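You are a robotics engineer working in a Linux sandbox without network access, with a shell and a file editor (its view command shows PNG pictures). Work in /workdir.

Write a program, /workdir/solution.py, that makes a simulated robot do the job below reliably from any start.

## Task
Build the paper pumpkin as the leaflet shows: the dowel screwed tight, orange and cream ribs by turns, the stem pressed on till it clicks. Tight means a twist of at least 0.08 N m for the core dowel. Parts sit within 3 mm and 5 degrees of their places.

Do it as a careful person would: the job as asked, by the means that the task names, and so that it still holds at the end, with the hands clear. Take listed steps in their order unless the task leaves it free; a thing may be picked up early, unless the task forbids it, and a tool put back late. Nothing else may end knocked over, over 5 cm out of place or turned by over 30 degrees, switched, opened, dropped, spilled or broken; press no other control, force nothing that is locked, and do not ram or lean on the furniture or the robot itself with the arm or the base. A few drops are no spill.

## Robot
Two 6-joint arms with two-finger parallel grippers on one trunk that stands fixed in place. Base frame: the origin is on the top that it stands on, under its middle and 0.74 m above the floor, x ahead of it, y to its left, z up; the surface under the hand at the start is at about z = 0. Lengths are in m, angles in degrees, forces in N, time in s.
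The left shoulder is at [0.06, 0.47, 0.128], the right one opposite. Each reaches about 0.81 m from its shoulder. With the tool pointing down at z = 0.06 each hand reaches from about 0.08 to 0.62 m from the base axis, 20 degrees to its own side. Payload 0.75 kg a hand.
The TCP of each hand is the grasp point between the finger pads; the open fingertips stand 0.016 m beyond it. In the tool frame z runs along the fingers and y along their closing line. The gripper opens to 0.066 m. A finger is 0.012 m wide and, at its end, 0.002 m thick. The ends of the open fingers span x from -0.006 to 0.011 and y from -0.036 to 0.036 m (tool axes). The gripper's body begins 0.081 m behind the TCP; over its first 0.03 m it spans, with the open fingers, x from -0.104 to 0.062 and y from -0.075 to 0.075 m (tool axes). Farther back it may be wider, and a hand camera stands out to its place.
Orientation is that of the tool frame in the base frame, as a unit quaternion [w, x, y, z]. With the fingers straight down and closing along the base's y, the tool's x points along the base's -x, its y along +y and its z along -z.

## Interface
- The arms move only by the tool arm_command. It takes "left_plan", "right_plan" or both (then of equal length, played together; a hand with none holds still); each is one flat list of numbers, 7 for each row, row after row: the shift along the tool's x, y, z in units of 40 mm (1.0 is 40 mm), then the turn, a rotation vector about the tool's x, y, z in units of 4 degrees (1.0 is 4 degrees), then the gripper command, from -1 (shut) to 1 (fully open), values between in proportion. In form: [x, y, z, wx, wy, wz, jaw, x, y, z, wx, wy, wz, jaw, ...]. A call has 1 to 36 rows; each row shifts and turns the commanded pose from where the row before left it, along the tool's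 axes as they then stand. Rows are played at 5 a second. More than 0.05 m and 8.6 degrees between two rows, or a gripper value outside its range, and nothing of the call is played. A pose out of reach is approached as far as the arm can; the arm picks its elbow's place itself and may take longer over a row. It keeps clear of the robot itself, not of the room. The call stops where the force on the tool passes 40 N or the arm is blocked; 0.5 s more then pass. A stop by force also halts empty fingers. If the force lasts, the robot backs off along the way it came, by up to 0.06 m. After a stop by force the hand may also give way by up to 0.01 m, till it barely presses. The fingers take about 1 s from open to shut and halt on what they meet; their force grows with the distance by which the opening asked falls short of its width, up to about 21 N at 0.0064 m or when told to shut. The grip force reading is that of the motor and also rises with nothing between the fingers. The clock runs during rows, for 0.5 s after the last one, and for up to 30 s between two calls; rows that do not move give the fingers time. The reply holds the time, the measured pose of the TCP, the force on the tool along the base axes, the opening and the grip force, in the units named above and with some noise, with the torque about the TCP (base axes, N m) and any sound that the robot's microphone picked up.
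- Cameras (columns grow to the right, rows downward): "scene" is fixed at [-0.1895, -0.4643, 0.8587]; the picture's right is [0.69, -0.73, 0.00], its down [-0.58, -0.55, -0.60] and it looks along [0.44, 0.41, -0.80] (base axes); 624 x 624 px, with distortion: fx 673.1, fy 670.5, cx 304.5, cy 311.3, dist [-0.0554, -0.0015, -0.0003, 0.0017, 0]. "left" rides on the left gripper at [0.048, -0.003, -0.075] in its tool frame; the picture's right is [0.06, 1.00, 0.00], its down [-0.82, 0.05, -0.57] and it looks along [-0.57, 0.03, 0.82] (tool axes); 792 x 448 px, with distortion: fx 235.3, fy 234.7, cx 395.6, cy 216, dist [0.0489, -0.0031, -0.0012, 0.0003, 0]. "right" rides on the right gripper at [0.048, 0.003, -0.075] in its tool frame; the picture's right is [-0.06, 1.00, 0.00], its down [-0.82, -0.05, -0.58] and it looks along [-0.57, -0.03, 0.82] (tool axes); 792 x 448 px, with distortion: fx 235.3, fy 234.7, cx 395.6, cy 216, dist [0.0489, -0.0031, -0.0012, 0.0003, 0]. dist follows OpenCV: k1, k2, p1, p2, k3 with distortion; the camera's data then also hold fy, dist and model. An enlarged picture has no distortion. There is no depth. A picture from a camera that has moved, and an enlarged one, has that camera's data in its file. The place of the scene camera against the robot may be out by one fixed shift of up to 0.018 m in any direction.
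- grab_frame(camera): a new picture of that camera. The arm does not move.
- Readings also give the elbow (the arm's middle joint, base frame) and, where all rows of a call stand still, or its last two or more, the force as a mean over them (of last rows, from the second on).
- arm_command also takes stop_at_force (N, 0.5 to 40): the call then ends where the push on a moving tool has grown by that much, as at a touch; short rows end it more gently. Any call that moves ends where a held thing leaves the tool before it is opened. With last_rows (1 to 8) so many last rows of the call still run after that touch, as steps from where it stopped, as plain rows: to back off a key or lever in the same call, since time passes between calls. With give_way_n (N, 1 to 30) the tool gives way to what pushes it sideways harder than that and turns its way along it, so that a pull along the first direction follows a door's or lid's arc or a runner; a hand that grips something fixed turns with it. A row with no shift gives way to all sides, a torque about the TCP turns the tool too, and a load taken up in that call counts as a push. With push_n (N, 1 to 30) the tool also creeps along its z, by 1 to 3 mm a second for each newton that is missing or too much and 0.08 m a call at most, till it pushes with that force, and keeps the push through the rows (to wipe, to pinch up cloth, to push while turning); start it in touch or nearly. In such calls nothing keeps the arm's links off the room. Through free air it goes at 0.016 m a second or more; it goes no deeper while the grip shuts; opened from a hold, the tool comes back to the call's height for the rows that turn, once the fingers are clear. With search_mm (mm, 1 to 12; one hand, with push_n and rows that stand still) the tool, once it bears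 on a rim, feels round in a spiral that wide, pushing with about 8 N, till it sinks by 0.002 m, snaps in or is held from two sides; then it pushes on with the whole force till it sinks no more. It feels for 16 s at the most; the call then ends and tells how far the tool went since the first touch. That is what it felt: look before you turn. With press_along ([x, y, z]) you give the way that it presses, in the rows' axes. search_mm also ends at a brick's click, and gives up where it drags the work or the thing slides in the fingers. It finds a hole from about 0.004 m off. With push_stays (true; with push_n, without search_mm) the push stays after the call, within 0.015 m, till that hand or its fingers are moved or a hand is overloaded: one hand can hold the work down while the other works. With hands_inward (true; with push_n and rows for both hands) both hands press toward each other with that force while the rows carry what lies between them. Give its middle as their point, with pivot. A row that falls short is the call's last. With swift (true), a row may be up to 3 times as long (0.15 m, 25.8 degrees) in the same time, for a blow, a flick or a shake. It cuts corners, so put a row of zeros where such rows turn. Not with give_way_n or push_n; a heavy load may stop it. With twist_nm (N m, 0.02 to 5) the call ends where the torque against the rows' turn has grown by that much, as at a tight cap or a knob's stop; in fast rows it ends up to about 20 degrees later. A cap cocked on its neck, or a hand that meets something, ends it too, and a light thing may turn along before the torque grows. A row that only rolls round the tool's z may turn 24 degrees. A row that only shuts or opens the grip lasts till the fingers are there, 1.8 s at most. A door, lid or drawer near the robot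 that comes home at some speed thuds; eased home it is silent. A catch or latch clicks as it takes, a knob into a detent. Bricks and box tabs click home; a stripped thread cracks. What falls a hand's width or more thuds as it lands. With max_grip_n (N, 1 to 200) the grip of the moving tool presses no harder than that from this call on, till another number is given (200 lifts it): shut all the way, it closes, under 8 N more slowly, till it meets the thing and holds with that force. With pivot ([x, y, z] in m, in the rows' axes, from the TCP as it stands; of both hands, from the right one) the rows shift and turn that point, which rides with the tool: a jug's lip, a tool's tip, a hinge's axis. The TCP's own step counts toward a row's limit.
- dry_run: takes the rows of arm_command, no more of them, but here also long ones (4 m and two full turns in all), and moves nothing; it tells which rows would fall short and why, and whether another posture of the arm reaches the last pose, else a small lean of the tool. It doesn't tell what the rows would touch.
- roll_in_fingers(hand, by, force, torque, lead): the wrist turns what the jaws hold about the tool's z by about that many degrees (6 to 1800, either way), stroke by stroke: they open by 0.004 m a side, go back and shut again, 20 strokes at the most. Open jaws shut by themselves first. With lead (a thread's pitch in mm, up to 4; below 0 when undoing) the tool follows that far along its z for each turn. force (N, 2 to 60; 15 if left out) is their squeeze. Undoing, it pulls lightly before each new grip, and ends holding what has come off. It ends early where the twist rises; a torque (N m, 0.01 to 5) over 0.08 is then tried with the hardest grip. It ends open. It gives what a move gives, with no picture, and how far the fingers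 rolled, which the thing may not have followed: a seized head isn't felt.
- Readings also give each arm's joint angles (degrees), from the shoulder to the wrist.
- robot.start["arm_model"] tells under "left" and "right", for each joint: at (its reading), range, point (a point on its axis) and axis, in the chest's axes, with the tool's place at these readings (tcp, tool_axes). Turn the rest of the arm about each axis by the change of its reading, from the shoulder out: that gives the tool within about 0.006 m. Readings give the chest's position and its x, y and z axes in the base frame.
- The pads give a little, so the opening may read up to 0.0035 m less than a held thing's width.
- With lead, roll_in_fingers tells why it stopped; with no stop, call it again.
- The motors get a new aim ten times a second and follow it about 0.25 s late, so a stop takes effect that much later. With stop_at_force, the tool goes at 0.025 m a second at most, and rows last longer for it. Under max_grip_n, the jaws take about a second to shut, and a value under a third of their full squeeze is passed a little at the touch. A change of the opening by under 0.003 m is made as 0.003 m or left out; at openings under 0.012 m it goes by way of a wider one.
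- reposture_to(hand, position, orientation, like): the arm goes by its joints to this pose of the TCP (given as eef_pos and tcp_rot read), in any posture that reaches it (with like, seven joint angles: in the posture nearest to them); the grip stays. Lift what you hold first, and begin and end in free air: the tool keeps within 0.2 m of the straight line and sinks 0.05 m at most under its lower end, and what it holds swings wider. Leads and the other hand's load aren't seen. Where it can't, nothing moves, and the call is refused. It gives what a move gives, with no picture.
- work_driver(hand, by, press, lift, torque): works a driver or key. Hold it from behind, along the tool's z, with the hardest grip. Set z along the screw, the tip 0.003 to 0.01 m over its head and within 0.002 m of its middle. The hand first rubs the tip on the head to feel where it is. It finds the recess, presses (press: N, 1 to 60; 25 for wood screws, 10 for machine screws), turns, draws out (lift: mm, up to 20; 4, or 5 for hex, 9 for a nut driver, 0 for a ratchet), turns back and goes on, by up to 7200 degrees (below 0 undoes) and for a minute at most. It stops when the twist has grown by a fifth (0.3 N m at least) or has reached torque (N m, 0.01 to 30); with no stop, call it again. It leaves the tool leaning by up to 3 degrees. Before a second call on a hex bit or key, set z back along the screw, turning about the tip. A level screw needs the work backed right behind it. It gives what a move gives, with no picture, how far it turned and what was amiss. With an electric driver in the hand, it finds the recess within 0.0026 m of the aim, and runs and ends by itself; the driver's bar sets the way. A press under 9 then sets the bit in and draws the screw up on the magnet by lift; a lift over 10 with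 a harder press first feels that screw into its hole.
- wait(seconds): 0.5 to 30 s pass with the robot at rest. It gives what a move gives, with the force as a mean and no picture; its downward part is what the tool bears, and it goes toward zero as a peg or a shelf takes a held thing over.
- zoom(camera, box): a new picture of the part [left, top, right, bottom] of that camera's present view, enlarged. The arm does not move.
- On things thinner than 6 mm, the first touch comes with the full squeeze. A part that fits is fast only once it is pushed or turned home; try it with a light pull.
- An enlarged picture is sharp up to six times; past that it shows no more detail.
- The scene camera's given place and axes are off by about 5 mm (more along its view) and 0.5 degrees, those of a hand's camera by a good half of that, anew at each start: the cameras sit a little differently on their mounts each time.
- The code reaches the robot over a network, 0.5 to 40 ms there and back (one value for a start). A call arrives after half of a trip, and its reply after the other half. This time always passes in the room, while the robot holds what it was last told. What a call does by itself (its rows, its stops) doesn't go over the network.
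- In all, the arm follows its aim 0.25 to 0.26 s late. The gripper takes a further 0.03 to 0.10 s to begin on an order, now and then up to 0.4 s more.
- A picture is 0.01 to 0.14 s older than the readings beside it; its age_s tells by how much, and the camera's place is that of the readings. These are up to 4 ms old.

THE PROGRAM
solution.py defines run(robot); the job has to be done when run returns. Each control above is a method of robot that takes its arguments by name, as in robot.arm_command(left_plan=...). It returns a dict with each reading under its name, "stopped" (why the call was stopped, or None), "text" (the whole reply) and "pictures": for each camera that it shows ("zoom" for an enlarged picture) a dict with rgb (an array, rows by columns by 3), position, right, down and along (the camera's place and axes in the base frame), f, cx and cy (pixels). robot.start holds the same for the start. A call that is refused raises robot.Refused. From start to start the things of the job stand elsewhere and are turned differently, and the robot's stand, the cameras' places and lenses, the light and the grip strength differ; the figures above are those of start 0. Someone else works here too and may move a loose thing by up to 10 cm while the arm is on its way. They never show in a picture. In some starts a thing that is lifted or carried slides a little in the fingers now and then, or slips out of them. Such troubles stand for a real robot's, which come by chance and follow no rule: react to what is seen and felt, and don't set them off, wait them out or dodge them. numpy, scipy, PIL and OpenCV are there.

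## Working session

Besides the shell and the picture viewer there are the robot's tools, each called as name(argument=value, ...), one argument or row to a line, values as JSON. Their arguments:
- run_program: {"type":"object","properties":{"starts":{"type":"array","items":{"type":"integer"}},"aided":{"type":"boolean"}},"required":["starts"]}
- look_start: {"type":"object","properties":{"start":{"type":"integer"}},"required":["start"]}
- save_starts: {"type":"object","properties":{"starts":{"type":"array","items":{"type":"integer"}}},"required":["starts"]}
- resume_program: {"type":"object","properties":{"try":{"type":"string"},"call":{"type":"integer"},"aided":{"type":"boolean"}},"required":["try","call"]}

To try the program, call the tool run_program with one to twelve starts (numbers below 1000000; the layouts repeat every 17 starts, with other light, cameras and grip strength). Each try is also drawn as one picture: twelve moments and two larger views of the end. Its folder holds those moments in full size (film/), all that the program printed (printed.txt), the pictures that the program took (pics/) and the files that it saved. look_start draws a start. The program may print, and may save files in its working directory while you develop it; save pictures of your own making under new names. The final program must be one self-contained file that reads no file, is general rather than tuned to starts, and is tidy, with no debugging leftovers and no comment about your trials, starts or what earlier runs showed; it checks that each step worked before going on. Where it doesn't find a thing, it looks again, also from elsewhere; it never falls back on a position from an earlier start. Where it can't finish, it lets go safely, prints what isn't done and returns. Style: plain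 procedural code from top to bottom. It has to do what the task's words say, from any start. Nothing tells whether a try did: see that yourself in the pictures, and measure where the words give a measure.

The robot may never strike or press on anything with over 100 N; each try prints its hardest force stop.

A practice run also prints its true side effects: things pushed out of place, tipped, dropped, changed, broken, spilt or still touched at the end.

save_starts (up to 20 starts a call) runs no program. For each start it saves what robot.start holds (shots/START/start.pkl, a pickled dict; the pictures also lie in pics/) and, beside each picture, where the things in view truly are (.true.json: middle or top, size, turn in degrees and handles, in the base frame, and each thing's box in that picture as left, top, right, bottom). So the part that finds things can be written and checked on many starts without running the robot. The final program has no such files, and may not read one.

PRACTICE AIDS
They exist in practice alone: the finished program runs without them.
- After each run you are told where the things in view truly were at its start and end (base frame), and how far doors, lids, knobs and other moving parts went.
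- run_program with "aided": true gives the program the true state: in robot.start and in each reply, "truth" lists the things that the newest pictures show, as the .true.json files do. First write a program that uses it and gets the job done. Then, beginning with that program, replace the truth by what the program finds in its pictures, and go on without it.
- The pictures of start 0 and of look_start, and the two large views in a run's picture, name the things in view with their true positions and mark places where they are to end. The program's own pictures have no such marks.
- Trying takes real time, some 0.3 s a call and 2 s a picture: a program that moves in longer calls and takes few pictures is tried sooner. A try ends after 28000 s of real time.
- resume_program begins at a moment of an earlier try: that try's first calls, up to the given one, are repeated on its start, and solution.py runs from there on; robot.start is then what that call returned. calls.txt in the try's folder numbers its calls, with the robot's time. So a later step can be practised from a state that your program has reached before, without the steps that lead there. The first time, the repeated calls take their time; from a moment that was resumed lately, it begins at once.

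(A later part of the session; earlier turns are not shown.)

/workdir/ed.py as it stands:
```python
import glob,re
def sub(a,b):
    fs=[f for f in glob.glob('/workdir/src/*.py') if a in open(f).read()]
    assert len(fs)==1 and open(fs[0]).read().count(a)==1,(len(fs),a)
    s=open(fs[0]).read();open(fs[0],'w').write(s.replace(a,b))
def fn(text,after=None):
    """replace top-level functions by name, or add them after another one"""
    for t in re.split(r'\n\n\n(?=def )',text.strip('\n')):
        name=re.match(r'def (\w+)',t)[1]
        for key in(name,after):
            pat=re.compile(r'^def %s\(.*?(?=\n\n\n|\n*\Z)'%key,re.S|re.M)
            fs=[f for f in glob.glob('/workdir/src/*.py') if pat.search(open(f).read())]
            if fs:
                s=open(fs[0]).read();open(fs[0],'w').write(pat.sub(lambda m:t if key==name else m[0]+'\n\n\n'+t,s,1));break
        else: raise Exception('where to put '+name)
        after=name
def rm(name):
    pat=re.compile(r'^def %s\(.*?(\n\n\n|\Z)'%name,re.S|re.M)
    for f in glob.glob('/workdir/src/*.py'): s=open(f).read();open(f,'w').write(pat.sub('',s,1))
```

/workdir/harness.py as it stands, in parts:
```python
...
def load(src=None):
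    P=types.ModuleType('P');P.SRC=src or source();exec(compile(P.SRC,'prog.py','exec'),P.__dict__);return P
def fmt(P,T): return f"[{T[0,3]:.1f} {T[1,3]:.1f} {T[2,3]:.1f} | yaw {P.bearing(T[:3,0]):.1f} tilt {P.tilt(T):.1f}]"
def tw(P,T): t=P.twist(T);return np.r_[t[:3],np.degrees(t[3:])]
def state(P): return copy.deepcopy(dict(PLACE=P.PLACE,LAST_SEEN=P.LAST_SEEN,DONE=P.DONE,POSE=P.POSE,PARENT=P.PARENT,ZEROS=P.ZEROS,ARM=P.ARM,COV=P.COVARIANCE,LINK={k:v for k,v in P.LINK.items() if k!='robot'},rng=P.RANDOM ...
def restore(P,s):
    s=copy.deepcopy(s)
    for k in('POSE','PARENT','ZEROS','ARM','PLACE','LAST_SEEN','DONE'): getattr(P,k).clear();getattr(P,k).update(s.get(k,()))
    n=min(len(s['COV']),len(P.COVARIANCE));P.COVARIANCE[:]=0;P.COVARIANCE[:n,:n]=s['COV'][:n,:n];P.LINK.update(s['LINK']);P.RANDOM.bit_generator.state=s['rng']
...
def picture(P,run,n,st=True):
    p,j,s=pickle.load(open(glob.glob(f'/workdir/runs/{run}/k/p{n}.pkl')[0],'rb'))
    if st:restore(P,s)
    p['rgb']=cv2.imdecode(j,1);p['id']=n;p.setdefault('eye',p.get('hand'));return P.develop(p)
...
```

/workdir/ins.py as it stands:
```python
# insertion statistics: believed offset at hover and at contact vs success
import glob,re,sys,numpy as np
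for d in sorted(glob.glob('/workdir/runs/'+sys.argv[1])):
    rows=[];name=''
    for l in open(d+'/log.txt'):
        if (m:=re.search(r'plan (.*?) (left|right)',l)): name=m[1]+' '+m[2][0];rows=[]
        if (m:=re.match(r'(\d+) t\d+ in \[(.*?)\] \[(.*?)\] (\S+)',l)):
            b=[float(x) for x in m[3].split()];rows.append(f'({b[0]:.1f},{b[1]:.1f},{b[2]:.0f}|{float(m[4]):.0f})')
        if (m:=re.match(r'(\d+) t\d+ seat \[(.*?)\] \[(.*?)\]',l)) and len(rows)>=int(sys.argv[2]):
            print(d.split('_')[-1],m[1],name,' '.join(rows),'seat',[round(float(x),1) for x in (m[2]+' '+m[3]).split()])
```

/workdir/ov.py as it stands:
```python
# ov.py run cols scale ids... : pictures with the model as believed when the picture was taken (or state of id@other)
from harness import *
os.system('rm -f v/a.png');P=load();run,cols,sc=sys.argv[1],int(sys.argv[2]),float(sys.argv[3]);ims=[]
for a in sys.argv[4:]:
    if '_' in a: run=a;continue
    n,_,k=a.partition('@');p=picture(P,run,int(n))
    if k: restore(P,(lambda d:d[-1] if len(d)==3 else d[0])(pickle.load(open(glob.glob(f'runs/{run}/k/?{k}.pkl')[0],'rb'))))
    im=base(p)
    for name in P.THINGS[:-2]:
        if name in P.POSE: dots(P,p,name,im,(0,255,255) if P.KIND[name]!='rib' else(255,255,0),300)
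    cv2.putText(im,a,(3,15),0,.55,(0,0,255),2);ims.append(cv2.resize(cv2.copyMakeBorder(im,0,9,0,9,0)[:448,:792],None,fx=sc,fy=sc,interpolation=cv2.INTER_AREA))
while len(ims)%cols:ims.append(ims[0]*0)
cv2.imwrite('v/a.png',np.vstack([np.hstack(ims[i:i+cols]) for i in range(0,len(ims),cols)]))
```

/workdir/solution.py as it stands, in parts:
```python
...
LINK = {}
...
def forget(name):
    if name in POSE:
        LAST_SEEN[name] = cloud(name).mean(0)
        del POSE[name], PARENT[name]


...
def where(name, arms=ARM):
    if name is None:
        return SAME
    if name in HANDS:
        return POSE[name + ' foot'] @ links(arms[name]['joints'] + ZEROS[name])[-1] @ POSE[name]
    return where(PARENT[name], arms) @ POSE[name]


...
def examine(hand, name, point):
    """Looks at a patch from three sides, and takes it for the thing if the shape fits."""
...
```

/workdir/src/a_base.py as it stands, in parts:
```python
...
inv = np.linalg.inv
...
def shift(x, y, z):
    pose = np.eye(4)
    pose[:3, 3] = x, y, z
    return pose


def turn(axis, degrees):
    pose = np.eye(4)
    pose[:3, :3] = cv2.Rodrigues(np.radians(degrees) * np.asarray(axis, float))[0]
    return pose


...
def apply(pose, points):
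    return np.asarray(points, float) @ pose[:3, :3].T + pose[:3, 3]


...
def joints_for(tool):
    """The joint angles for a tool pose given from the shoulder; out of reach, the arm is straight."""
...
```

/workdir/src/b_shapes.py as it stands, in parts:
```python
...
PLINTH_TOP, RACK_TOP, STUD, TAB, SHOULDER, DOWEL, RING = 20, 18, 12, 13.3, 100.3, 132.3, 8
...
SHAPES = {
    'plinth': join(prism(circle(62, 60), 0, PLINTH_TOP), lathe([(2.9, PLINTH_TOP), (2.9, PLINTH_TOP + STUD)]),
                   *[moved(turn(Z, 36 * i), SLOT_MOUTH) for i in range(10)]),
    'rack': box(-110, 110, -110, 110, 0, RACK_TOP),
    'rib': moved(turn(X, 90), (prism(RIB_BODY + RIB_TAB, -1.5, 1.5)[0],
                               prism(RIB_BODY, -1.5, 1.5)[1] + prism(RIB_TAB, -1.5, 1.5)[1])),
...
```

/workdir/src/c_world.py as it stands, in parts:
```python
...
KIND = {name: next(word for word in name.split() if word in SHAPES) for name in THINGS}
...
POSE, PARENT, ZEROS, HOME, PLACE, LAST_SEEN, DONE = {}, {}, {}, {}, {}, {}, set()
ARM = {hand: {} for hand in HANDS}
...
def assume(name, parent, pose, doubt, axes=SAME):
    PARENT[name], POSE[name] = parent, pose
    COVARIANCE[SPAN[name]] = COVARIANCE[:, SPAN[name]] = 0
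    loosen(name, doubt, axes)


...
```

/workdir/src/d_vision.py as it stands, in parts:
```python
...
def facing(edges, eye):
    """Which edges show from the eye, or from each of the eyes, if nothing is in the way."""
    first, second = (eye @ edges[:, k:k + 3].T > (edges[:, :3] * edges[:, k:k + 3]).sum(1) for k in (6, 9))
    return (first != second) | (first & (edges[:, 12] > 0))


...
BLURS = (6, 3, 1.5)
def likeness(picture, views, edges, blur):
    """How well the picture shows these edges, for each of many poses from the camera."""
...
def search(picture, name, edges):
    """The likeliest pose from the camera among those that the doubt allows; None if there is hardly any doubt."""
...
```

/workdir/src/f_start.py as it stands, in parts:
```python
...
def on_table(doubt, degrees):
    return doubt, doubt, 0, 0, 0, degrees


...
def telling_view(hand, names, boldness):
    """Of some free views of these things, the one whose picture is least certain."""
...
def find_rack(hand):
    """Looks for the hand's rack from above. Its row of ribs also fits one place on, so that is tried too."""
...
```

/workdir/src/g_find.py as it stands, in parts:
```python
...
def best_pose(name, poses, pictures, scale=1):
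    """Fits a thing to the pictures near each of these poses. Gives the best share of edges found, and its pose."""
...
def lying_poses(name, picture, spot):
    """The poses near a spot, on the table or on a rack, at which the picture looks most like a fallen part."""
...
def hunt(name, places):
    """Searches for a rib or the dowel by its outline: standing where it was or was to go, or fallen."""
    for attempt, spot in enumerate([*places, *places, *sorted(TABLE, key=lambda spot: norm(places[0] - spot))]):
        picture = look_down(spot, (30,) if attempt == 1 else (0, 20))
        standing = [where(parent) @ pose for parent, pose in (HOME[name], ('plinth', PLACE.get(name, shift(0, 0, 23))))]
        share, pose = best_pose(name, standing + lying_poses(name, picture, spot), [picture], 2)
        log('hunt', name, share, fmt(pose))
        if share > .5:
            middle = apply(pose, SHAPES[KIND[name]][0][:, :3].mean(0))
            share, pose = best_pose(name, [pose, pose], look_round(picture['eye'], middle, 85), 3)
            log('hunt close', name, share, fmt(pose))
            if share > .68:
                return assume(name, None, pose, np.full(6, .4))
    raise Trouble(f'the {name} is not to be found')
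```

```bash
cd /workdir && sed -i "s/dict(PLACE=P.PLACE,/dict(HOME=P.HOME,PLACE=P.PLACE,/; s/for k in('POSE','PARENT','ZEROS'/for k in('HOME','POSE','PARENT','ZEROS'/" harness.py && cat > an42.py <<'EOF'
from harness import *
P=load();run='043_start48';p=picture(P,run,505);t=time.time()
class Rb: pass
R=Rb();R.start=pickle.load(open(glob.glob(f'runs/{run}/k/m*.pkl')[0],'rb'))[1];P.LINK['robot']=R
for name in('cream rib 1','dowel'):
    P.forget(name);L=P.lying_poses(name,p,np.array([250,-400.]));print(time.time()-t);s,T=P.best_pose(name,L,[p],2);print(s,fmt(P,T),time.time()-t)
ps=[picture(P,run,k) for k in(507,509,511)];P.look_round=lambda *a:ps;P.examine('right','leaf 1',np.array([215,-480,12.]));print(fmt(P,P.where('leaf 1')))
EOF
python3 an42.py && cp sol_mix.py solution.py
```

```text
2.8323967456817627
0.9893617021276596 [243.6 -457.8 2.0 | yaw 110.5 tilt 90.1] 3.050865888595581
5.652806997299194
0.5652173913043478 [225.2 -454.1 25.3 | yaw 112.4 tilt 106.2] 5.88434910774231
[215.6 -445.2 0.5 | yaw -90.5 tilt 5.2]
```

```bash
cd /workdir && cat > e54.py <<'EOF'
from ed import *
fn('''
def fallen_pose(name, picture, spot):
    """The pose near a spot, on the table or on a rack, at which the picture looks most like a fallen part."""
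    finds, edges = [], SHAPES[KIND[name]][0]
    for side, level in product((90, -90), (0, RACK_TOP)):
        axes = shift(*edges[:, :3].mean(0)) @ turn(X, side)
        outline = edges[facing(edges, apply(axes, 400 * Z))]
        assume(name, None, shift(*spot, level + (9 if name == 'dowel' else 2)) @ inv(axes), on_table(80, 100), axes)
        view = search(picture, name, outline)
        finds.append((likeness(picture, view[None], outline, BLURS[1])[0], view))
        del POSE[name]
    return where(picture['camera'], picture['arms']) @ max(finds, key=lambda pair: pair[0])[1]
''','lying_poses')
rm('lying_poses')
sub("standing + lying_poses(name, picture, spot)","standing + [fallen_pose(name, picture, spot)]")
EOF
python3 e54.py && sed -i 's/L=P.lying_poses(name,p,np.array(\[250,-400.\]))/L=[P.fallen_pose(name,p,np.array([250,-400.]))]/' an42.py && python3 an42.py
```

```text
3.243879556655884
0.5428571428571428 [320.7 -416.1 3.2 | yaw 118.7 tilt 86.6] 3.280219793319702
5.903735637664795
0.6046511627906976 [320.1 -416.4 9.0 | yaw -70.2 tilt 98.5] 5.964651584625244
[215.6 -445.2 0.5 | yaw -90.5 tilt 5.2]
```

run_program(
  starts=[108,111,112,900000,900001,900002,900003,900004,900005,900006],
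)

```text
start 108: the program ran to its end; ended at 1025 s after 669 calls; force stops 0; side effects: none; picture: runs/046_start108/film.png
truly, at the start (base frame, m): pumpkin plinth middle [0.306, -0.072, 0.016], turned -114.0 degrees; orange pumpkin rib middle [0.241, 0.155, 0.062], turned -90.0 degrees; cream pumpkin rib middle [0.238, -0.266, 0.062], turned -83.0 degrees; orange pumpkin rib middle [0.284, 0.155, 0.062], turned -90.0 degrees; cream pumpkin rib middle [0.281, -0.261, 0.062], turned -83.0 degrees; orange pumpkin rib middle [0.327, 0.155, 0.062], turned -90.0 degrees; cream pumpkin rib middle [0.323, -0.256, 0.062], turned -83.0 degrees; orange pumpkin rib middle [0.37, 0.156, 0.062], turned -90.0 degrees; cream pumpkin rib middle [0.366, -0.251, 0.062], turned -83.0 degrees; orange pumpkin rib middle [0.413, 0.156, 0.062], turned -90.0 degrees; cream pumpkin rib middle [0.409, -0.245, 0.062], turned -83.0 degrees; pumpkin crown middle [0.18, 0.13, 0.004], turned -97.0 degrees; pumpkin leaf middle [0.268, -0.436, 0.014], turned 132.0 degrees; pumpkin leaf middle [0.336, -0.36, 0.022], turned -83.0 degrees; core dowel middle [0.371, 0.268, 0.07], turned 90.0 degrees; pumpkin stem middle [0.487, -0.362, 0.017], turned -34.0 degrees
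truly, at the end (base frame, m): pumpkin plinth middle [0.211, -0.001, 0.016], turned -115.0 degrees; orange pumpkin rib middle [0.165, -0.027, 0.064], turned -151.0 degrees; cream pumpkin rib middle [0.249, -0.036, 0.064], turned -43.0 degrees; orange pumpkin rib middle [0.263, -0.007, 0.064], turned -7.0 degrees; cream pumpkin rib middle [0.257, 0.025, 0.064], turned 29.0 degrees; orange pumpkin rib middle [0.173, 0.035, 0.064], turned 137.0 degrees; cream pumpkin rib middle [0.159, 0.005, 0.064], turned 174.0 degrees; orange pumpkin rib middle [0.221, -0.052, 0.064], turned -78.0 degrees; cream pumpkin rib middle [0.201, 0.05, 0.064], turned 101.0 degrees; orange pumpkin rib middle [0.233, 0.047, 0.064], turned 65.0 degrees; cream pumpkin rib middle [0.186, -0.047, 0.064], turned -115.0 degrees; pumpkin crown middle [0.211, -0.001, 0.124], turned -115.0 degrees; pumpkin leaf middle [0.183, 0.001, 0.132], turned 176.0 degrees; pumpkin leaf middle [0.23, 0.021, 0.14], turned 48.0 degrees; core dowel middle [0.211, -0.001, 0.086], turned 53.0 degrees; pumpkin stem middle [0.211, -0.001, 0.162], turned 46.0 degrees
The pumpkin is built.

start 111: the program ran to its end; ended at 998 s after 634 calls; force stops 0; side effects: none; picture: runs/046_start111/film.png
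truly, at the start (base frame, m): pumpkin plinth middle [0.343, -0.044, 0.016], turned -88.0 degrees; orange pumpkin rib middle [0.287, 0.158, 0.062], turned -90.0 degrees; cream pumpkin rib middle [0.26, -0.259, 0.062], turned -84.0 degrees; orange pumpkin rib middle [0.33, 0.158, 0.062], turned -90.0 degrees; cream pumpkin rib middle [0.302, -0.255, 0.062], turned -84.0 degrees; orange pumpkin rib middle [0.373, 0.158, 0.062], turned -90.0 degrees; cream pumpkin rib middle [0.345, -0.25, 0.062], turned -84.0 degrees; orange pumpkin rib middle [0.416, 0.158, 0.062], turned -90.0 degrees; cream pumpkin rib middle [0.388, -0.246, 0.062], turned -84.0 degrees; orange pumpkin rib middle [0.459, 0.158, 0.062], turned -90.0 degrees; cream pumpkin rib middle [0.431, -0.241, 0.062], turned -84.0 degrees; pumpkin crown middle [0.449, 0.065, 0.004], turned 97.0 degrees; pumpkin leaf middle [0.244, -0.448, 0.011], turned -132.0 degrees; pumpkin leaf middle [0.356, -0.355, 0.022], turned -84.0 degrees; core dowel middle [0.418, 0.27, 0.07], turned 90.0 degrees; pumpkin stem middle [0.49, -0.408, 0.01], turned -114.0 degrees
truly, at the end (base frame, m): pumpkin plinth middle [0.206, -0.003, 0.016], turned -89.0 degrees; orange pumpkin rib middle [0.157, -0.019, 0.064], turned -161.0 degrees; cream pumpkin rib middle [0.237, -0.044, 0.064], turned -53.0 degrees; orange pumpkin rib middle [0.256, -0.018, 0.064], turned -17.0 degrees; cream pumpkin rib middle [0.256, 0.014, 0.064], turned 19.0 degrees; orange pumpkin rib middle [0.207, -0.055, 0.064], turned -88.0 degrees; cream pumpkin rib middle [0.156, 0.013, 0.064], turned 163.0 degrees; orange pumpkin rib middle [0.236, 0.041, 0.064], turned 55.0 degrees; cream pumpkin rib middle [0.205, 0.05, 0.064], turned 90.0 degrees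; orange pumpkin rib middle [0.172, 0.038, 0.064], turned 127.0 degrees; cream pumpkin rib middle [0.176, -0.045, 0.064], turned -125.0 degrees; pumpkin crown middle [0.206, -0.003, 0.124], turned 92.0 degrees; pumpkin leaf middle [0.178, -0.003, 0.14], turned -178.0 degrees; pumpkin leaf middle [0.223, -0.025, 0.132], turned -53.0 degrees; core dowel middle [0.206, -0.003, 0.086], turned -29.0 degrees; pumpkin stem middle [0.206, -0.003, 0.162], turned 39.0 degrees
The pumpkin is built.

start 112: the program ran to its end; ended at 882 s after 569 calls; force stops 0; side effects: none; picture: runs/046_start112/film.png
truly, at the start (base frame, m): pumpkin plinth middle [0.324, -0.065, 0.016], turned -95.0 degrees; orange pumpkin rib middle [0.276, 0.158, 0.062], turned -96.0 degrees; cream pumpkin rib middle [0.298, -0.267, 0.062], turned -82.0 degrees; orange pumpkin rib middle [0.319, 0.154, 0.062], turned -96.0 degrees; cream pumpkin rib middle [0.341, -0.261, 0.062], turned -82.0 degrees; orange pumpkin rib middle [0.362, 0.15, 0.062], turned -96.0 degrees; cream pumpkin rib middle [0.384, -0.255, 0.062], turned -82.0 degrees; orange pumpkin rib middle [0.405, 0.145, 0.062], turned -96.0 degrees; cream pumpkin rib middle [0.426, -0.248, 0.062], turned -82.0 degrees; orange pumpkin rib middle [0.447, 0.141, 0.062], turned -96.0 degrees; cream pumpkin rib middle [0.469, -0.242, 0.062], turned -82.0 degrees; pumpkin crown middle [0.193, 0.177, 0.004], turned -54.0 degrees; pumpkin leaf middle [0.218, -0.397, 0.002], turned -127.0 degrees; pumpkin leaf middle [0.398, -0.359, 0.022], turned -82.0 degrees; core dowel middle [0.418, 0.257, 0.07], turned 84.0 degrees; pumpkin stem middle [0.427, -0.423, 0.017], turned -73.0 degrees
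truly, at the end (base frame, m): pumpkin plinth middle [0.212, 0.004, 0.016], turned -96.0 degrees; orange pumpkin rib middle [0.177, -0.035, 0.064], turned -132.0 degrees; cream pumpkin rib middle [0.26, -0.018, 0.064], turned -24.0 degrees; orange pumpkin rib middle [0.164, 0.025, 0.064], turned 156.0 degrees; cream pumpkin rib middle [0.186, 0.049, 0.064], turned 120.0 degrees; orange pumpkin rib middle [0.263, 0.015, 0.064], turned 12.0 degrees; cream pumpkin rib middle [0.247, 0.043, 0.064], turned 48.0 degrees; orange pumpkin rib middle [0.241, -0.04, 0.064], turned -60.0 degrees; cream pumpkin rib middle [0.161, -0.008, 0.064], turned -167.0 degrees; orange pumpkin rib middle [0.217, 0.056, 0.064], turned 84.0 degrees; cream pumpkin rib middle [0.207, -0.048, 0.064], turned -96.0 degrees; pumpkin crown middle [0.212, 0.004, 0.124], turned -59.0 degrees; pumpkin leaf middle [0.188, -0.011, 0.14], turned -149.0 degrees; pumpkin leaf middle [0.238, -0.008, 0.132], turned -24.0 degrees; core dowel middle [0.212, 0.004, 0.086], turned 27.0 degrees; pumpkin stem middle [0.212, 0.004, 0.162], turned -3.0 degrees
The pumpkin is built.

start 900000: the program ran to its end; ended at 47 s after 20 calls; force stops 0; side effects: none; picture: runs/046_start900000/film.png
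truly, at the start (base frame, m): pumpkin plinth middle [0.28, -0.028, 0.016], turned -66.0 degrees; orange pumpkin rib middle [0.237, 0.158, 0.062], turned -90.0 degrees; cream pumpkin rib middle [0.237, -0.248, 0.062], turned -90.0 degrees; orange pumpkin rib middle [0.28, 0.158, 0.062], turned -90.0 degrees; cream pumpkin rib middle [0.28, -0.248, 0.062], turned -90.0 degrees; orange pumpkin rib middle [0.323, 0.158, 0.062], turned -90.0 degrees; cream pumpkin rib middle [0.323, -0.248, 0.062], turned -90.0 degrees; orange pumpkin rib middle [0.366, 0.158, 0.062], turned -90.0 degrees; cream pumpkin rib middle [0.366, -0.248, 0.062], turned -90.0 degrees; orange pumpkin rib middle [0.409, 0.158, 0.062], turned -90.0 degrees; cream pumpkin rib middle [0.409, -0.248, 0.062], turned -90.0 degrees; pumpkin crown middle [0.402, 0.326, 0.018], turned 22.0 degrees; pumpkin leaf middle [0.205, -0.38, 0.014], turned -53.0 degrees; pumpkin leaf middle [0.323, -0.353, 0.022], turned -90.0 degrees; core dowel middle [0.368, 0.27, 0.07], turned 90.0 degrees; pumpkin stem middle [0.396, -0.428, 0.017], turned 126.0 degrees
truly, at the end (base frame, m): pumpkin plinth middle [0.28, -0.028, 0.016], turned -66.0 degrees; orange pumpkin rib middle [0.237, 0.158, 0.062], turned -90.0 degrees; cream pumpkin rib middle [0.237, -0.248, 0.062], turned -90.0 degrees; orange pumpkin rib middle [0.28, 0.158, 0.062], turned -90.0 degrees; cream pumpkin rib middle [0.28, -0.248, 0.062], turned -90.0 degrees; orange pumpkin rib middle [0.323, 0.158, 0.062], turned -90.0 degrees; cream pumpkin rib middle [0.323, -0.248, 0.062], turned -90.0 degrees; orange pumpkin rib middle [0.366, 0.158, 0.062], turned -90.0 degrees; cream pumpkin rib middle [0.366, -0.248, 0.062], turned -90.0 degrees;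 orange pumpkin rib middle [0.409, 0.158, 0.062], turned -90.0 degrees; cream pumpkin rib middle [0.409, -0.248, 0.062], turned -90.0 degrees; pumpkin crown middle [0.402, 0.326, 0.018], turned 22.0 degrees; pumpkin leaf middle [0.205, -0.38, 0.014], turned -53.0 degrees; pumpkin leaf middle [0.323, -0.353, 0.022], turned -90.0 degrees; core dowel middle [0.368, 0.27, 0.07], turned 90.0 degrees; pumpkin stem middle [0.396, -0.428, 0.017], turned 126.0 degrees
Trying again: the left arm was stopped.
Trying again: the left hand has no free way.
Giving up: the left hand has no free way. Not done: cream rib 1, orange rib 1.
Trying again: the left hand has no free way.
Trying again: the left hand has no free way.
The left hand is not clear: the left hand has no free way.

start 900001: the program ran to its end; ended at 456 s after 248 calls; force stops 0; side effects: none; picture: runs/046_start900001/film.png
truly, at the start (base frame, m): pumpkin plinth middle [0.279, -0.014, 0.016], turned -109.0 degrees; orange pumpkin rib middle [0.257, 0.147, 0.062], turned -88.0 degrees; cream pumpkin rib middle [0.226, -0.225, 0.062], turned -103.0 degrees; orange pumpkin rib middle [0.3, 0.148, 0.062], turned -88.0 degrees; cream pumpkin rib middle [0.268, -0.235, 0.062], turned -103.0 degrees; orange pumpkin rib middle [0.343, 0.15, 0.062], turned -88.0 degrees; cream pumpkin rib middle [0.31, -0.245, 0.062], turned -103.0 degrees; orange pumpkin rib middle [0.386, 0.152, 0.062], turned -88.0 degrees; cream pumpkin rib middle [0.352, -0.255, 0.062], turned -103.0 degrees; orange pumpkin rib middle [0.429, 0.153, 0.062], turned -88.0 degrees; cream pumpkin rib middle [0.394, -0.265, 0.062], turned -103.0 degrees; pumpkin crown middle [0.203, 0.169, 0.004], turned 114.0 degrees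; pumpkin leaf middle [0.147, -0.329, 0.002], turned 32.0 degrees; pumpkin leaf middle [0.286, -0.347, 0.022], turned -103.0 degrees; core dowel middle [0.384, 0.264, 0.07], turned 92.0 degrees; pumpkin stem middle [0.379, -0.417, 0.035], turned -133.0 degrees
truly, at the end (base frame, m): pumpkin plinth middle [0.213, 0.0, 0.016], turned -109.0 degrees; orange pumpkin rib middle [0.17, -0.03, 0.064], turned -145.0 degrees; cream pumpkin rib middle [0.216, -0.269, 0.057], turned -102.0 degrees; orange pumpkin rib middle [0.3, 0.148, 0.062], turned -88.0 degrees; cream pumpkin rib middle [0.268, -0.235, 0.062], turned -103.0 degrees; orange pumpkin rib middle [0.343, 0.15, 0.062], turned -88.0 degrees; cream pumpkin rib middle [0.31, -0.245, 0.062], turned -103.0 degrees; orange pumpkin rib middle [0.386, 0.152, 0.062], turned -88.0 degrees; cream pumpkin rib middle [0.352, -0.255, 0.062], turned -103.0 degrees; orange pumpkin rib middle [0.429, 0.153, 0.062], turned -88.0 degrees; cream pumpkin rib middle [0.394, -0.265, 0.062], turned -103.0 degrees; pumpkin crown middle [0.203, 0.169, 0.004], turned 114.0 degrees; pumpkin leaf middle [0.147, -0.329, 0.002], turned 32.0 degrees; pumpkin leaf middle [0.286, -0.347, 0.022], turned -103.0 degrees; core dowel middle [0.384, 0.264, 0.07], turned 92.0 degrees; pumpkin stem middle [0.379, -0.417, 0.035], turned -133.0 degrees
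Trying again: dropped.
Trying again: dropped.
Trying again: the cream rib 1 is not to be found.
Trying again: enough.
Trying again: enough.
Trying again: enough.
The pumpkin is built.

start 900002: the program ran to its end; ended at 484 s after 254 calls; force stops 0; side effects: none; picture: runs/046_start900002/film.png
truly, at the start (base frame, m): pumpkin plinth middle [0.31, -0.032, 0.016], turned -74.0 degrees; orange pumpkin rib middle [0.242, 0.146, 0.062], turned -91.0 degrees; cream pumpkin rib middle [0.252, -0.26, 0.062], turned -88.0 degrees; orange pumpkin rib middle [0.285, 0.145, 0.062], turned -91.0 degrees; cream pumpkin rib middle [0.295, -0.259, 0.062], turned -88.0 degrees; orange pumpkin rib middle [0.328, 0.144, 0.062], turned -91.0 degrees; cream pumpkin rib middle [0.338, -0.257, 0.062], turned -88.0 degrees; orange pumpkin rib middle [0.371, 0.143, 0.062], turned -91.0 degrees; cream pumpkin rib middle [0.381, -0.255, 0.062], turned -88.0 degrees; orange pumpkin rib middle [0.414, 0.142, 0.062], turned -91.0 degrees; cream pumpkin rib middle [0.424, -0.254, 0.062], turned -88.0 degrees; pumpkin crown middle [0.176, 0.243, 0.004], turned 33.0 degrees; pumpkin leaf middle [0.193, -0.327, 0.002], turned 125.0 degrees; pumpkin leaf middle [0.342, -0.362, 0.022], turned -88.0 degrees; core dowel middle [0.375, 0.255, 0.07], turned 89.0 degrees; pumpkin stem middle [0.45, -0.36, 0.035], turned -10.0 degrees
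truly, at the end (base frame, m): pumpkin plinth middle [0.218, -0.007, 0.016], turned -74.0 degrees; orange pumpkin rib middle [0.242, 0.146, 0.062], turned -91.0 degrees; cream pumpkin rib middle [0.261, 0.023, 0.064], turned 34.0 degrees; orange pumpkin rib middle [0.285, 0.145, 0.062], turned -91.0 degrees; cream pumpkin rib middle [0.295, -0.259, 0.062], turned -88.0 degrees; orange pumpkin rib middle [0.328, 0.144, 0.062], turned -91.0 degrees; cream pumpkin rib middle [0.338, -0.257, 0.062], turned -88.0 degrees; orange pumpkin rib middle [0.371, 0.143, 0.062], turned -91.0 degrees; cream pumpkin rib middle [0.381, -0.255, 0.062], turned -88.0 degrees; orange pumpkin rib middle [0.414, 0.142, 0.062], turned -91.0 degrees; cream pumpkin rib middle [0.424, -0.254, 0.062], turned -88.0 degrees; pumpkin crown middle [0.176, 0.243, 0.004], turned 33.0 degrees; pumpkin leaf middle [0.193, -0.327, 0.002], turned 125.0 degrees; pumpkin leaf middle [0.342, -0.362, 0.022], turned -88.0 degrees; core dowel middle [0.365, 0.194, 0.084], turned 76.0 degrees; pumpkin stem middle [0.45, -0.36, 0.035], turned -10.0 degrees
Trying again: dropped.
Trying again: the dowel is not to be found.
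Trying again: enough.
Trying again: enough.
Trying again: enough.
Trying again: dropped.
The pumpkin is built.

start 900003: the program ran to its end; ended at 586 s after 264 calls; force stops 0; side effects: none; picture: runs/046_start900003/film.png
truly, at the start (base frame, m): pumpkin plinth middle [0.306, -0.072, 0.016], turned -114.0 degrees; orange pumpkin rib middle [0.241, 0.155, 0.062], turned -90.0 degrees; cream pumpkin rib middle [0.238, -0.266, 0.062], turned -83.0 degrees; orange pumpkin rib middle [0.284, 0.155, 0.062], turned -90.0 degrees; cream pumpkin rib middle [0.281, -0.261, 0.062], turned -83.0 degrees; orange pumpkin rib middle [0.327, 0.155, 0.062], turned -90.0 degrees; cream pumpkin rib middle [0.323, -0.256, 0.062], turned -83.0 degrees; orange pumpkin rib middle [0.37, 0.156, 0.062], turned -90.0 degrees; cream pumpkin rib middle [0.366, -0.251, 0.062], turned -83.0 degrees; orange pumpkin rib middle [0.413, 0.156, 0.062], turned -90.0 degrees; cream pumpkin rib middle [0.409, -0.245, 0.062], turned -83.0 degrees; pumpkin crown middle [0.18, 0.13, 0.004], turned -97.0 degrees; pumpkin leaf middle [0.268, -0.436, 0.014], turned 132.0 degrees; pumpkin leaf middle [0.336, -0.36, 0.022], turned -83.0 degrees; core dowel middle [0.371, 0.268, 0.07], turned 90.0 degrees; pumpkin stem middle [0.487, -0.362, 0.017], turned -34.0 degrees
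truly, at the end (base frame, m): pumpkin plinth middle [0.218, -0.002, 0.016], turned -116.0 degrees; orange pumpkin rib middle [0.172, -0.027, 0.064], turned -152.0 degrees; cream pumpkin rib middle [0.254, -0.217, 0.075], turned -75.0 degrees; orange pumpkin rib middle [0.284, 0.155, 0.062], turned -90.0 degrees; cream pumpkin rib middle [0.281, -0.261, 0.062], turned -83.0 degrees; orange pumpkin rib middle [0.327, 0.155, 0.062], turned -90.0 degrees; cream pumpkin rib middle [0.323, -0.256, 0.062], turned -83.0 degrees; orange pumpkin rib middle [0.37, 0.156, 0.062], turned -90.0 degrees; cream pumpkin rib middle [0.366, -0.251, 0.062], turned -83.0 degrees; orange pumpkin rib middle [0.413, 0.156, 0.062], turned -90.0 degrees; cream pumpkin rib middle [0.409, -0.245, 0.062], turned -83.0 degrees; pumpkin crown middle [0.063, 0.177, 0.004], turned -114.0 degrees; pumpkin leaf middle [0.268, -0.436, 0.014], turned 132.0 degrees; pumpkin leaf middle [0.336, -0.36, 0.022], turned -83.0 degrees; core dowel middle [0.371, 0.268, 0.07], turned 90.0 degrees; pumpkin stem middle [0.487, -0.362, 0.017], turned -34.0 degrees
Trying again: dropped.
Trying again: the cream rib 1 is out of reach.
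Trying again: the cream rib 1 is out of reach.
Trying again: the cream rib 1 is out of reach.
Trying again: the cream rib 1 is out of reach.
Trying again: dropped.
The pumpkin is built.

start 900004: the program ran to its end; ended at 459 s after 226 calls; force stops 0; side effects: none; picture: runs/046_start900004/film.png
truly, at the start (base frame, m): pumpkin plinth middle [0.283, -0.025, 0.016], turned -104.0 degrees; orange pumpkin rib middle [0.217, 0.144, 0.062], turned -80.0 degrees; cream pumpkin rib middle [0.21, -0.258, 0.062], turned -87.0 degrees; orange pumpkin rib middle [0.259, 0.151, 0.062], turned -80.0 degrees; cream pumpkin rib middle [0.253, -0.256, 0.062], turned -87.0 degrees; orange pumpkin rib middle [0.301, 0.159, 0.062], turned -80.0 degrees; cream pumpkin rib middle [0.296, -0.254, 0.062], turned -87.0 degrees; orange pumpkin rib middle [0.344, 0.166, 0.062], turned -80.0 degrees; cream pumpkin rib middle [0.339, -0.252, 0.062], turned -87.0 degrees; orange pumpkin rib middle [0.386, 0.174, 0.062], turned -80.0 degrees; cream pumpkin rib middle [0.382, -0.25, 0.062], turned -87.0 degrees; pumpkin crown middle [0.201, 0.319, 0.015], turned -21.0 degrees; pumpkin leaf middle [0.222, -0.368, 0.022], turned 176.0 degrees; pumpkin leaf middle [0.301, -0.359, 0.022], turned -87.0 degrees; core dowel middle [0.326, 0.277, 0.07], turned 100.0 degrees; pumpkin stem middle [0.359, -0.454, 0.017], turned -114.0 degrees
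truly, at the end (base frame, m): pumpkin plinth middle [0.215, -0.005, 0.016], turned -104.0 degrees; orange pumpkin rib middle [0.222, -0.007, 0.033], turned -146.0 degrees; cream pumpkin rib middle [0.293, -0.161, 0.011], turned -82.0 degrees; orange pumpkin rib middle [0.259, 0.151, 0.062], turned -80.0 degrees; cream pumpkin rib middle [0.253, -0.257, 0.062], turned -87.0 degrees; orange pumpkin rib middle [0.301, 0.159, 0.062], turned -80.0 degrees; cream pumpkin rib middle [0.296, -0.255, 0.062], turned -87.0 degrees; orange pumpkin rib middle [0.344, 0.166, 0.062], turned -80.0 degrees; cream pumpkin rib middle [0.339, -0.252, 0.062], turned -87.0 degrees; orange pumpkin rib middle [0.386, 0.174, 0.062], turned -80.0 degrees; cream pumpkin rib middle [0.382, -0.25, 0.062], turned -87.0 degrees; pumpkin crown middle [0.201, 0.319, 0.015], turned -21.0 degrees; pumpkin leaf middle [0.222, -0.369, 0.022], turned 176.0 degrees; pumpkin leaf middle [0.301, -0.359, 0.022], turned -87.0 degrees; core dowel middle [0.326, 0.277, 0.07], turned 100.0 degrees; pumpkin stem middle [0.359, -0.454, 0.017], turned -114.0 degrees
Trying again: dropped.
Trying again: the plinth is not to be found.
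Trying again: the plinth is not to be found.
Trying again: the plinth is not to be found.
Trying again: the plinth is not to be found.
Trying again: dropped.
Trying again: the plinth is not to be found.
Trying again: the plinth is not to be found.
Trying again: the plinth is not to be found.
Trying again: the plinth is not to be found.
The pumpkin is built.

start 900005: the program ran to its end; ended at 487 s after 260 calls; force stops 0; side effects: none; picture: runs/046_start900005/film.png
truly, at the start (base frame, m): pumpkin plinth middle [0.323, -0.016, 0.016], turned -89.0 degrees; orange pumpkin rib middle [0.287, 0.171, 0.062], turned -94.0 degrees; cream pumpkin rib middle [0.295, -0.244, 0.062], turned -90.0 degrees; orange pumpkin rib middle [0.33, 0.168, 0.062], turned -94.0 degrees; cream pumpkin rib middle [0.338, -0.244, 0.062], turned -90.0 degrees; orange pumpkin rib middle [0.373, 0.165, 0.062], turned -94.0 degrees; cream pumpkin rib middle [0.381, -0.245, 0.062], turned -90.0 degrees; orange pumpkin rib middle [0.416, 0.162, 0.062], turned -94.0 degrees; cream pumpkin rib middle [0.424, -0.245, 0.062], turned -90.0 degrees; orange pumpkin rib middle [0.459, 0.159, 0.062], turned -94.0 degrees; cream pumpkin rib middle [0.467, -0.245, 0.062], turned -90.0 degrees; pumpkin crown middle [0.211, 0.031, 0.004], turned 12.0 degrees; pumpkin leaf middle [0.254, -0.394, 0.011], turned 72.0 degrees; pumpkin leaf middle [0.38, -0.35, 0.022], turned -90.0 degrees; core dowel middle [0.426, 0.274, 0.07], turned 86.0 degrees; pumpkin stem middle [0.437, -0.437, 0.017], turned 90.0 degrees
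truly, at the end (base frame, m): pumpkin plinth middle [0.216, 0.003, 0.016], turned -90.0 degrees; orange pumpkin rib middle [0.287, 0.171, 0.062], turned -94.0 degrees; cream pumpkin rib middle [0.185, 0.045, 0.064], turned 126.0 degrees; orange pumpkin rib middle [0.33, 0.168, 0.062], turned -94.0 degrees; cream pumpkin rib middle [0.334, -0.245, 0.062], turned -90.0 degrees; orange pumpkin rib middle [0.373, 0.165, 0.062], turned -94.0 degrees; cream pumpkin rib middle [0.381, -0.245, 0.062], turned -90.0 degrees; orange pumpkin rib middle [0.416, 0.162, 0.062], turned -94.0 degrees; cream pumpkin rib middle [0.424, -0.245, 0.062], turned -90.0 degrees; orange pumpkin rib middle [0.459, 0.159, 0.062], turned -94.0 degrees; cream pumpkin rib middle [0.467, -0.245, 0.062], turned -90.0 degrees; pumpkin crown middle [0.064, -0.178, 0.004], turned 24.0 degrees; pumpkin leaf middle [0.254, -0.394, 0.011], turned 72.0 degrees; pumpkin leaf middle [0.38, -0.35, 0.022], turned -90.0 degrees; core dowel middle [0.299, 0.063, 0.066], turned 58.0 degrees; pumpkin stem middle [0.437, -0.437, 0.017], turned 90.0 degrees
Trying again: dropped.
Trying again: the dowel is not to be found.
Trying again: enough.
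Trying again: enough.
Trying again: enough.
Trying again: dropped.
The pumpkin is built.

start 900006: the program ran to its end; ended at 435 s after 256 calls; force stops 0; side effects: none; picture: runs/046_start900006/film.png
truly, at the start (base frame, m): pumpkin plinth middle [0.343, -0.044, 0.016], turned -88.0 degrees; orange pumpkin rib middle [0.287, 0.158, 0.062], turned -90.0 degrees; cream pumpkin rib middle [0.26, -0.259, 0.062], turned -84.0 degrees; orange pumpkin rib middle [0.33, 0.158, 0.062], turned -90.0 degrees; cream pumpkin rib middle [0.302, -0.255, 0.062], turned -84.0 degrees; orange pumpkin rib middle [0.373, 0.158, 0.062], turned -90.0 degrees; cream pumpkin rib middle [0.345, -0.25, 0.062], turned -84.0 degrees; orange pumpkin rib middle [0.416, 0.158, 0.062], turned -90.0 degrees; cream pumpkin rib middle [0.388, -0.246, 0.062], turned -84.0 degrees; orange pumpkin rib middle [0.459, 0.158, 0.062], turned -90.0 degrees; cream pumpkin rib middle [0.431, -0.241, 0.062], turned -84.0 degrees; pumpkin crown middle [0.449, 0.065, 0.004], turned 97.0 degrees; pumpkin leaf middle [0.244, -0.448, 0.011], turned -132.0 degrees; pumpkin leaf middle [0.356, -0.355, 0.022], turned -84.0 degrees; core dowel middle [0.418, 0.27, 0.07], turned 90.0 degrees; pumpkin stem middle [0.49, -0.408, 0.01], turned -114.0 degrees
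truly, at the end (base frame, m): pumpkin plinth middle [0.209, -0.006, 0.016], turned -88.0 degrees; orange pumpkin rib middle [0.177, 0.035, 0.064], turned 128.0 degrees; cream pumpkin rib middle [0.158, 0.006, 0.064], turned 164.0 degrees; orange pumpkin rib middle [0.33, 0.158, 0.062], turned -90.0 degrees; cream pumpkin rib middle [0.302, -0.255, 0.062], turned -84.0 degrees; orange pumpkin rib middle [0.373, 0.158, 0.062], turned -90.0 degrees; cream pumpkin rib middle [0.345, -0.25, 0.062], turned -84.0 degrees; orange pumpkin rib middle [0.416, 0.158, 0.062], turned -90.0 degrees; cream pumpkin rib middle [0.388, -0.246, 0.062], turned -84.0 degrees; orange pumpkin rib middle [0.459, 0.158, 0.062], turned -90.0 degrees; cream pumpkin rib middle [0.431, -0.241, 0.062], turned -84.0 degrees; pumpkin crown middle [0.449, 0.065, 0.004], turned 97.0 degrees; pumpkin leaf middle [0.244, -0.448, 0.011], turned -132.0 degrees; pumpkin leaf middle [0.356, -0.355, 0.022], turned -84.0 degrees; core dowel middle [0.418, 0.27, 0.07], turned 90.0 degrees; pumpkin stem middle [0.49, -0.408, 0.01], turned -114.0 degrees
Trying again: dropped.
Trying again: dropped.
Trying again: the left arm was stopped.
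The pumpkin is built.
```

```bash
cd /workdir; T=1 python3 lg.py 046_start900000 0 21 | head -12; grep -h "stopped in" runs/046_start900000/log.txt runs/046_start900006/log.txt | cut -c1-400; grep zeros runs/046_start900000/log.txt; python3 ov.py 046_start900000 4 .4 3 5 7 9 11 13 15 17
```

```text
== 046_start900000
    3l:pl61 5l:pl88 7l:pl79
8 rebase left [0.4 -1.2 1.3 0.2 -1.8 0.3] False
    10l:pl94 12l:le82 le38 le53 le81 le56 le45 le81
14 TEXT arm_command / stopped in row 8 (left hand): the arm was blocked
14 TROUBLE calibrate the left arm was stopped
15 TEXT reposture_to 
15 rebase left [0.3 -0.6 0.7 0.7 -1.2 0.2] True
15 TROUBLE calibrate the left hand has no free way
15 GIVE UP Traceback (most recent call last):
 File "prog.py", line 1874, in run
 persist(calibrate, hand)
14 t29 TEXT arm_command stops so far: 1 / stopped in row 8 (left hand): the arm was blocked; the commanded pose is now the measured one
201 t337 TEXT arm_command heard: thud / stopped in row 7 (left hand): the held thing left the tool; the commanded pose is now the measured one
20 t47 left zeros [-2.4   0.09 -0.15 -0.44  2.26 -1.64] foot [ 0.89  0.26 -2.97 -0.34  0.53 -0.1 ] cam [ 45.35  -0.93 -78.29] sd [1.29 1.67 1.58]
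20 t47 right zeros [0. 0. 0. 0. 0. 0.] foot [0. 0. 0. 0. 0. 0.] cam [ 47.53   3.26 -75.83] sd [3. 3. 5.]Traceback (most recent call last):
  File "/workdir/ov.py", line 6, in <module>
    n,_,k=a.partition('@');p=picture(P,run,int(n))
                             ~~~~~~~^^^^^^^^^^^^^^
  File "/workdir/harness.py", line 55, in picture
    p,j,s=pickle.load(open(glob.glob(f'/workdir/runs/{run}/k/p{n}.pkl')[0],'rb'))
                           ~~~~~~~~~~~~~~~~~~~~~~~~~~~~~~~~~~~~~~~~~~~~^^^
IndexError: list index out of range
```

View /workdir/v/a.png

```text
The path /workdir/v/a.png does not exist. Please provide a valid path.
```

```bash
cd /workdir && ls runs/046_start900000/film | tail -1; python3 -c "
import cv2,glob
im=cv2.imread('runs/046_start900000/film.png');cv2.imwrite('v/b.png',im[400:])"
```

```text
11_47s.png
```

View /workdir/v/b.png

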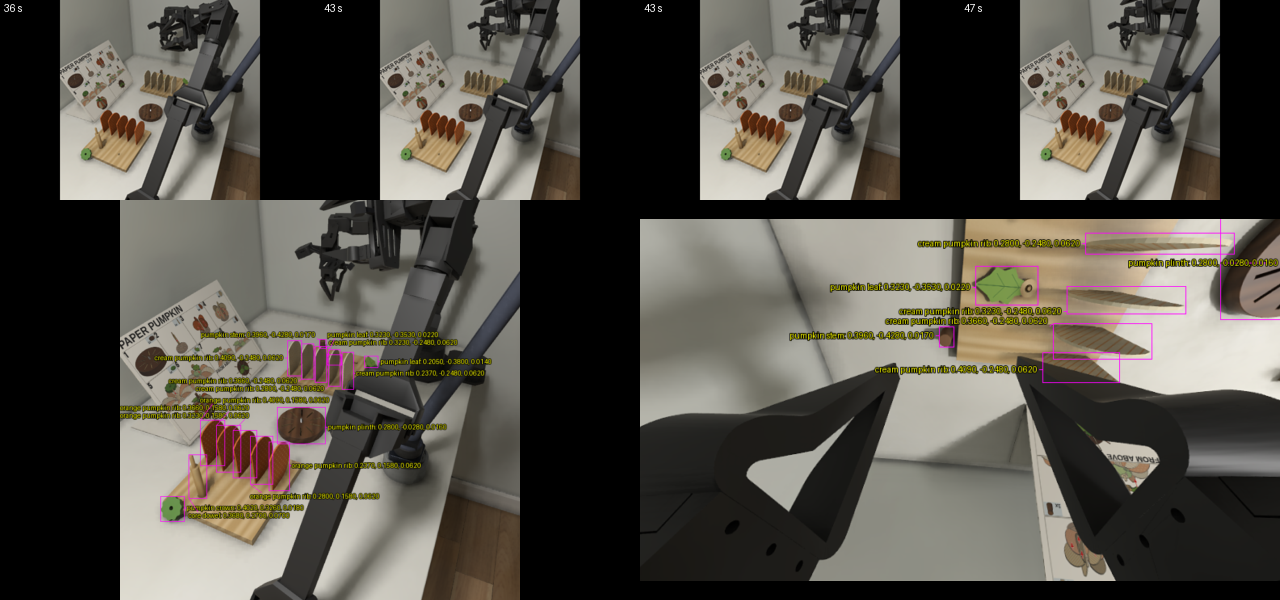

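```bash
cd /workdir && cat runs/046_start900000/calls.txt | tr '\n' ';'; cat > an43.py <<'EOF'
from mock import *
P=load();run='046_start900000';p=picture(P,run,12)
print(np.degrees(P.ARM['left']['joints']),np.degrees(P.joints_for(P.ARM['left']['aim'])),np.degrees(P.ARM['left']['bias']),np.degrees(P.ARM['right']['joints']))
for k in(3,5,7,10,12):
    picture(P,run,k);print(k,np.degrees(P.ARM['left']['joints']),np.degrees(P.joints_for(P.ARM['left']['aim'])-P.ARM['left']['joints']),np.degrees(P.ARM['left']['bias']))
P.log=print
def drive(hand,postures,*a,**k):
    print('drive',len(postures));print(np.degrees(postures).round()[::2]);P.ARM[hand]['joints']=postures[-1];print(fmt(P,P.where(hand)))
tr=P.travel;P.drive=drive;P.photograph=lambda *a:p;P.travel=lambda *a:None;P.rebase=lambda h:print('rebase')
P.find_rack('left');tr('left',P.telling_view('left',['plinth','left rack'],.9),40)
EOF
python3 an43.py; python3 -c "
import cv2,glob,numpy as np
f=sorted(glob.glob('runs/046_start900000/film/*'));print(f[-7:]);cv2.imwrite('v/b.png',np.hstack([cv2.resize(cv2.imread(x),None,fx=.6,fy=.6) for x in f[-7:-3]]))"
```

```text
1 1.9 s arm_command;2 4.0 s arm_command;3 4.0 s zoom;4 6.3 s arm_command;5 6.3 s zoom;6 8.8 s arm_command;7 8.8 s zoom;8 10.8 s reposture_to;9 14.6 s arm_command;10 14.6 s zoom;11 17.6 s arm_command;12 17.6 s zoom;13 26.4 s arm_command;14 29.0 s arm_command;15 30.1 s reposture_to;16 35.8 s arm_command;17 39.6 s arm_command;18 43.3 s arm_command;19 45.6 s reposture_to;20 46.6 s arm_command;[ -33.06   22.57   21.85  -12.17  116.89 -128.8 ] [ -31.53   -0.38   59.14   -9.12  110.27 -126.62] [ 0.38 -0.63  0.78  0.7  -1.23  0.24] [ 13.3  -11.62 102.86   0.22  88.7   13.52]
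3 [-59.38  35.26  20.87  -3.37 113.78 -24.73] [ 0.19 -9.84 16.04  0.12 -9.93  1.15] [ 0.01 -0.07  0.22  0.09 -0.67  0.33]
5 [-69.81  39.83  20.75  12.96 110.99   5.88] [ -0.48 -14.45  29.17   0.06 -19.98  -3.31] [-0.1  -0.63  0.78  0.04 -1.23 -0.23]
7 [-38.26  39.87  21.72 -32.85 118.19  26.79] [  2.23 -31.59  55.81   0.68 -33.21  15.57] [ 0.47 -1.2   1.35  0.29 -1.8   0.33]
10 [-69.64  35.62  20.88   0.58 117.13 -90.23] [ -0.43 -24.51  39.92   0.48 -27.88  -1.2 ] [-0.07 -0.07  0.22  0.13 -0.67 -0.33]
12 [ -33.06   22.57   21.85  -12.17  116.89 -128.8 ] [  1.53 -22.94  37.29   3.05  -6.62   2.17] [ 0.38 -0.63  0.78  0.7  -1.23  0.24]
drive 41
[[ -33.   15.   34.  -12.  109. -127.]
 [ -35.   13.   34.   -9.  107. -119.]
 [ -40.   12.   36.   -5.  108. -107.]
 [ -44.   11.   38.   -1.  109.  -95.]
 [ -49.   10.   40.    4.  109.  -83.]
 [ -53.    9.   42.    8.  110.  -71.]
 [ -57.    9.   44.   12.  111.  -60.]
 [ -62.    8.   45.   16.  112.  -48.]
 [ -66.    7.   47.   21.  113.  -36.]
 [ -71.    6.   49.   25.  114.  -24.]
 [ -75.    5.   51.   29.  115.  -12.]
 [ -79.    4.   53.   34.  115.   -0.]
 [ -84.    4.   55.   38.  116.   12.]
 [ -88.    3.   57.   43.  117.   24.]
 [ -93.    2.   59.   47.  118.   36.]
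 [ -97.    1.   61.   52.  119.   49.]
 [-102.    0.   63.   56.  120.   61.]
 [-105.   -0.   66.   59.  121.   72.]
 [-104.   -1.   81.   51.  116.   65.]
 [-104.   -1.   97.   47.  106.   53.]
 [-104.    0.  106.   45.   98.   45.]]
[117.0 166.0 215.7 | yaw 36.4 tilt 129.6]
['runs/046_start900000/film/05_26s.png', 'runs/046_start900000/film/06_26s.png', 'runs/046_start900000/film/07_36s.png', 'runs/046_start900000/film/08_36s.png', 'runs/046_start900000/film/09_43s.png', 'runs/046_start900000/film/10_43s.png', 'runs/046_start900000/film/11_47s.png']
```

View /workdir/v/b.png

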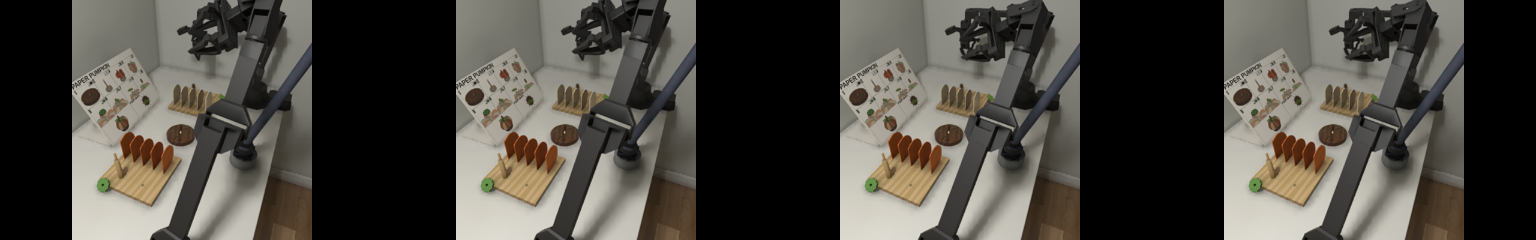

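save_starts(
  starts=[900000],
)

```text
shots/900000: start.pkl, pics/000_scene.true.json, pics/000_right.true.json, pics/000_left.true.json
```

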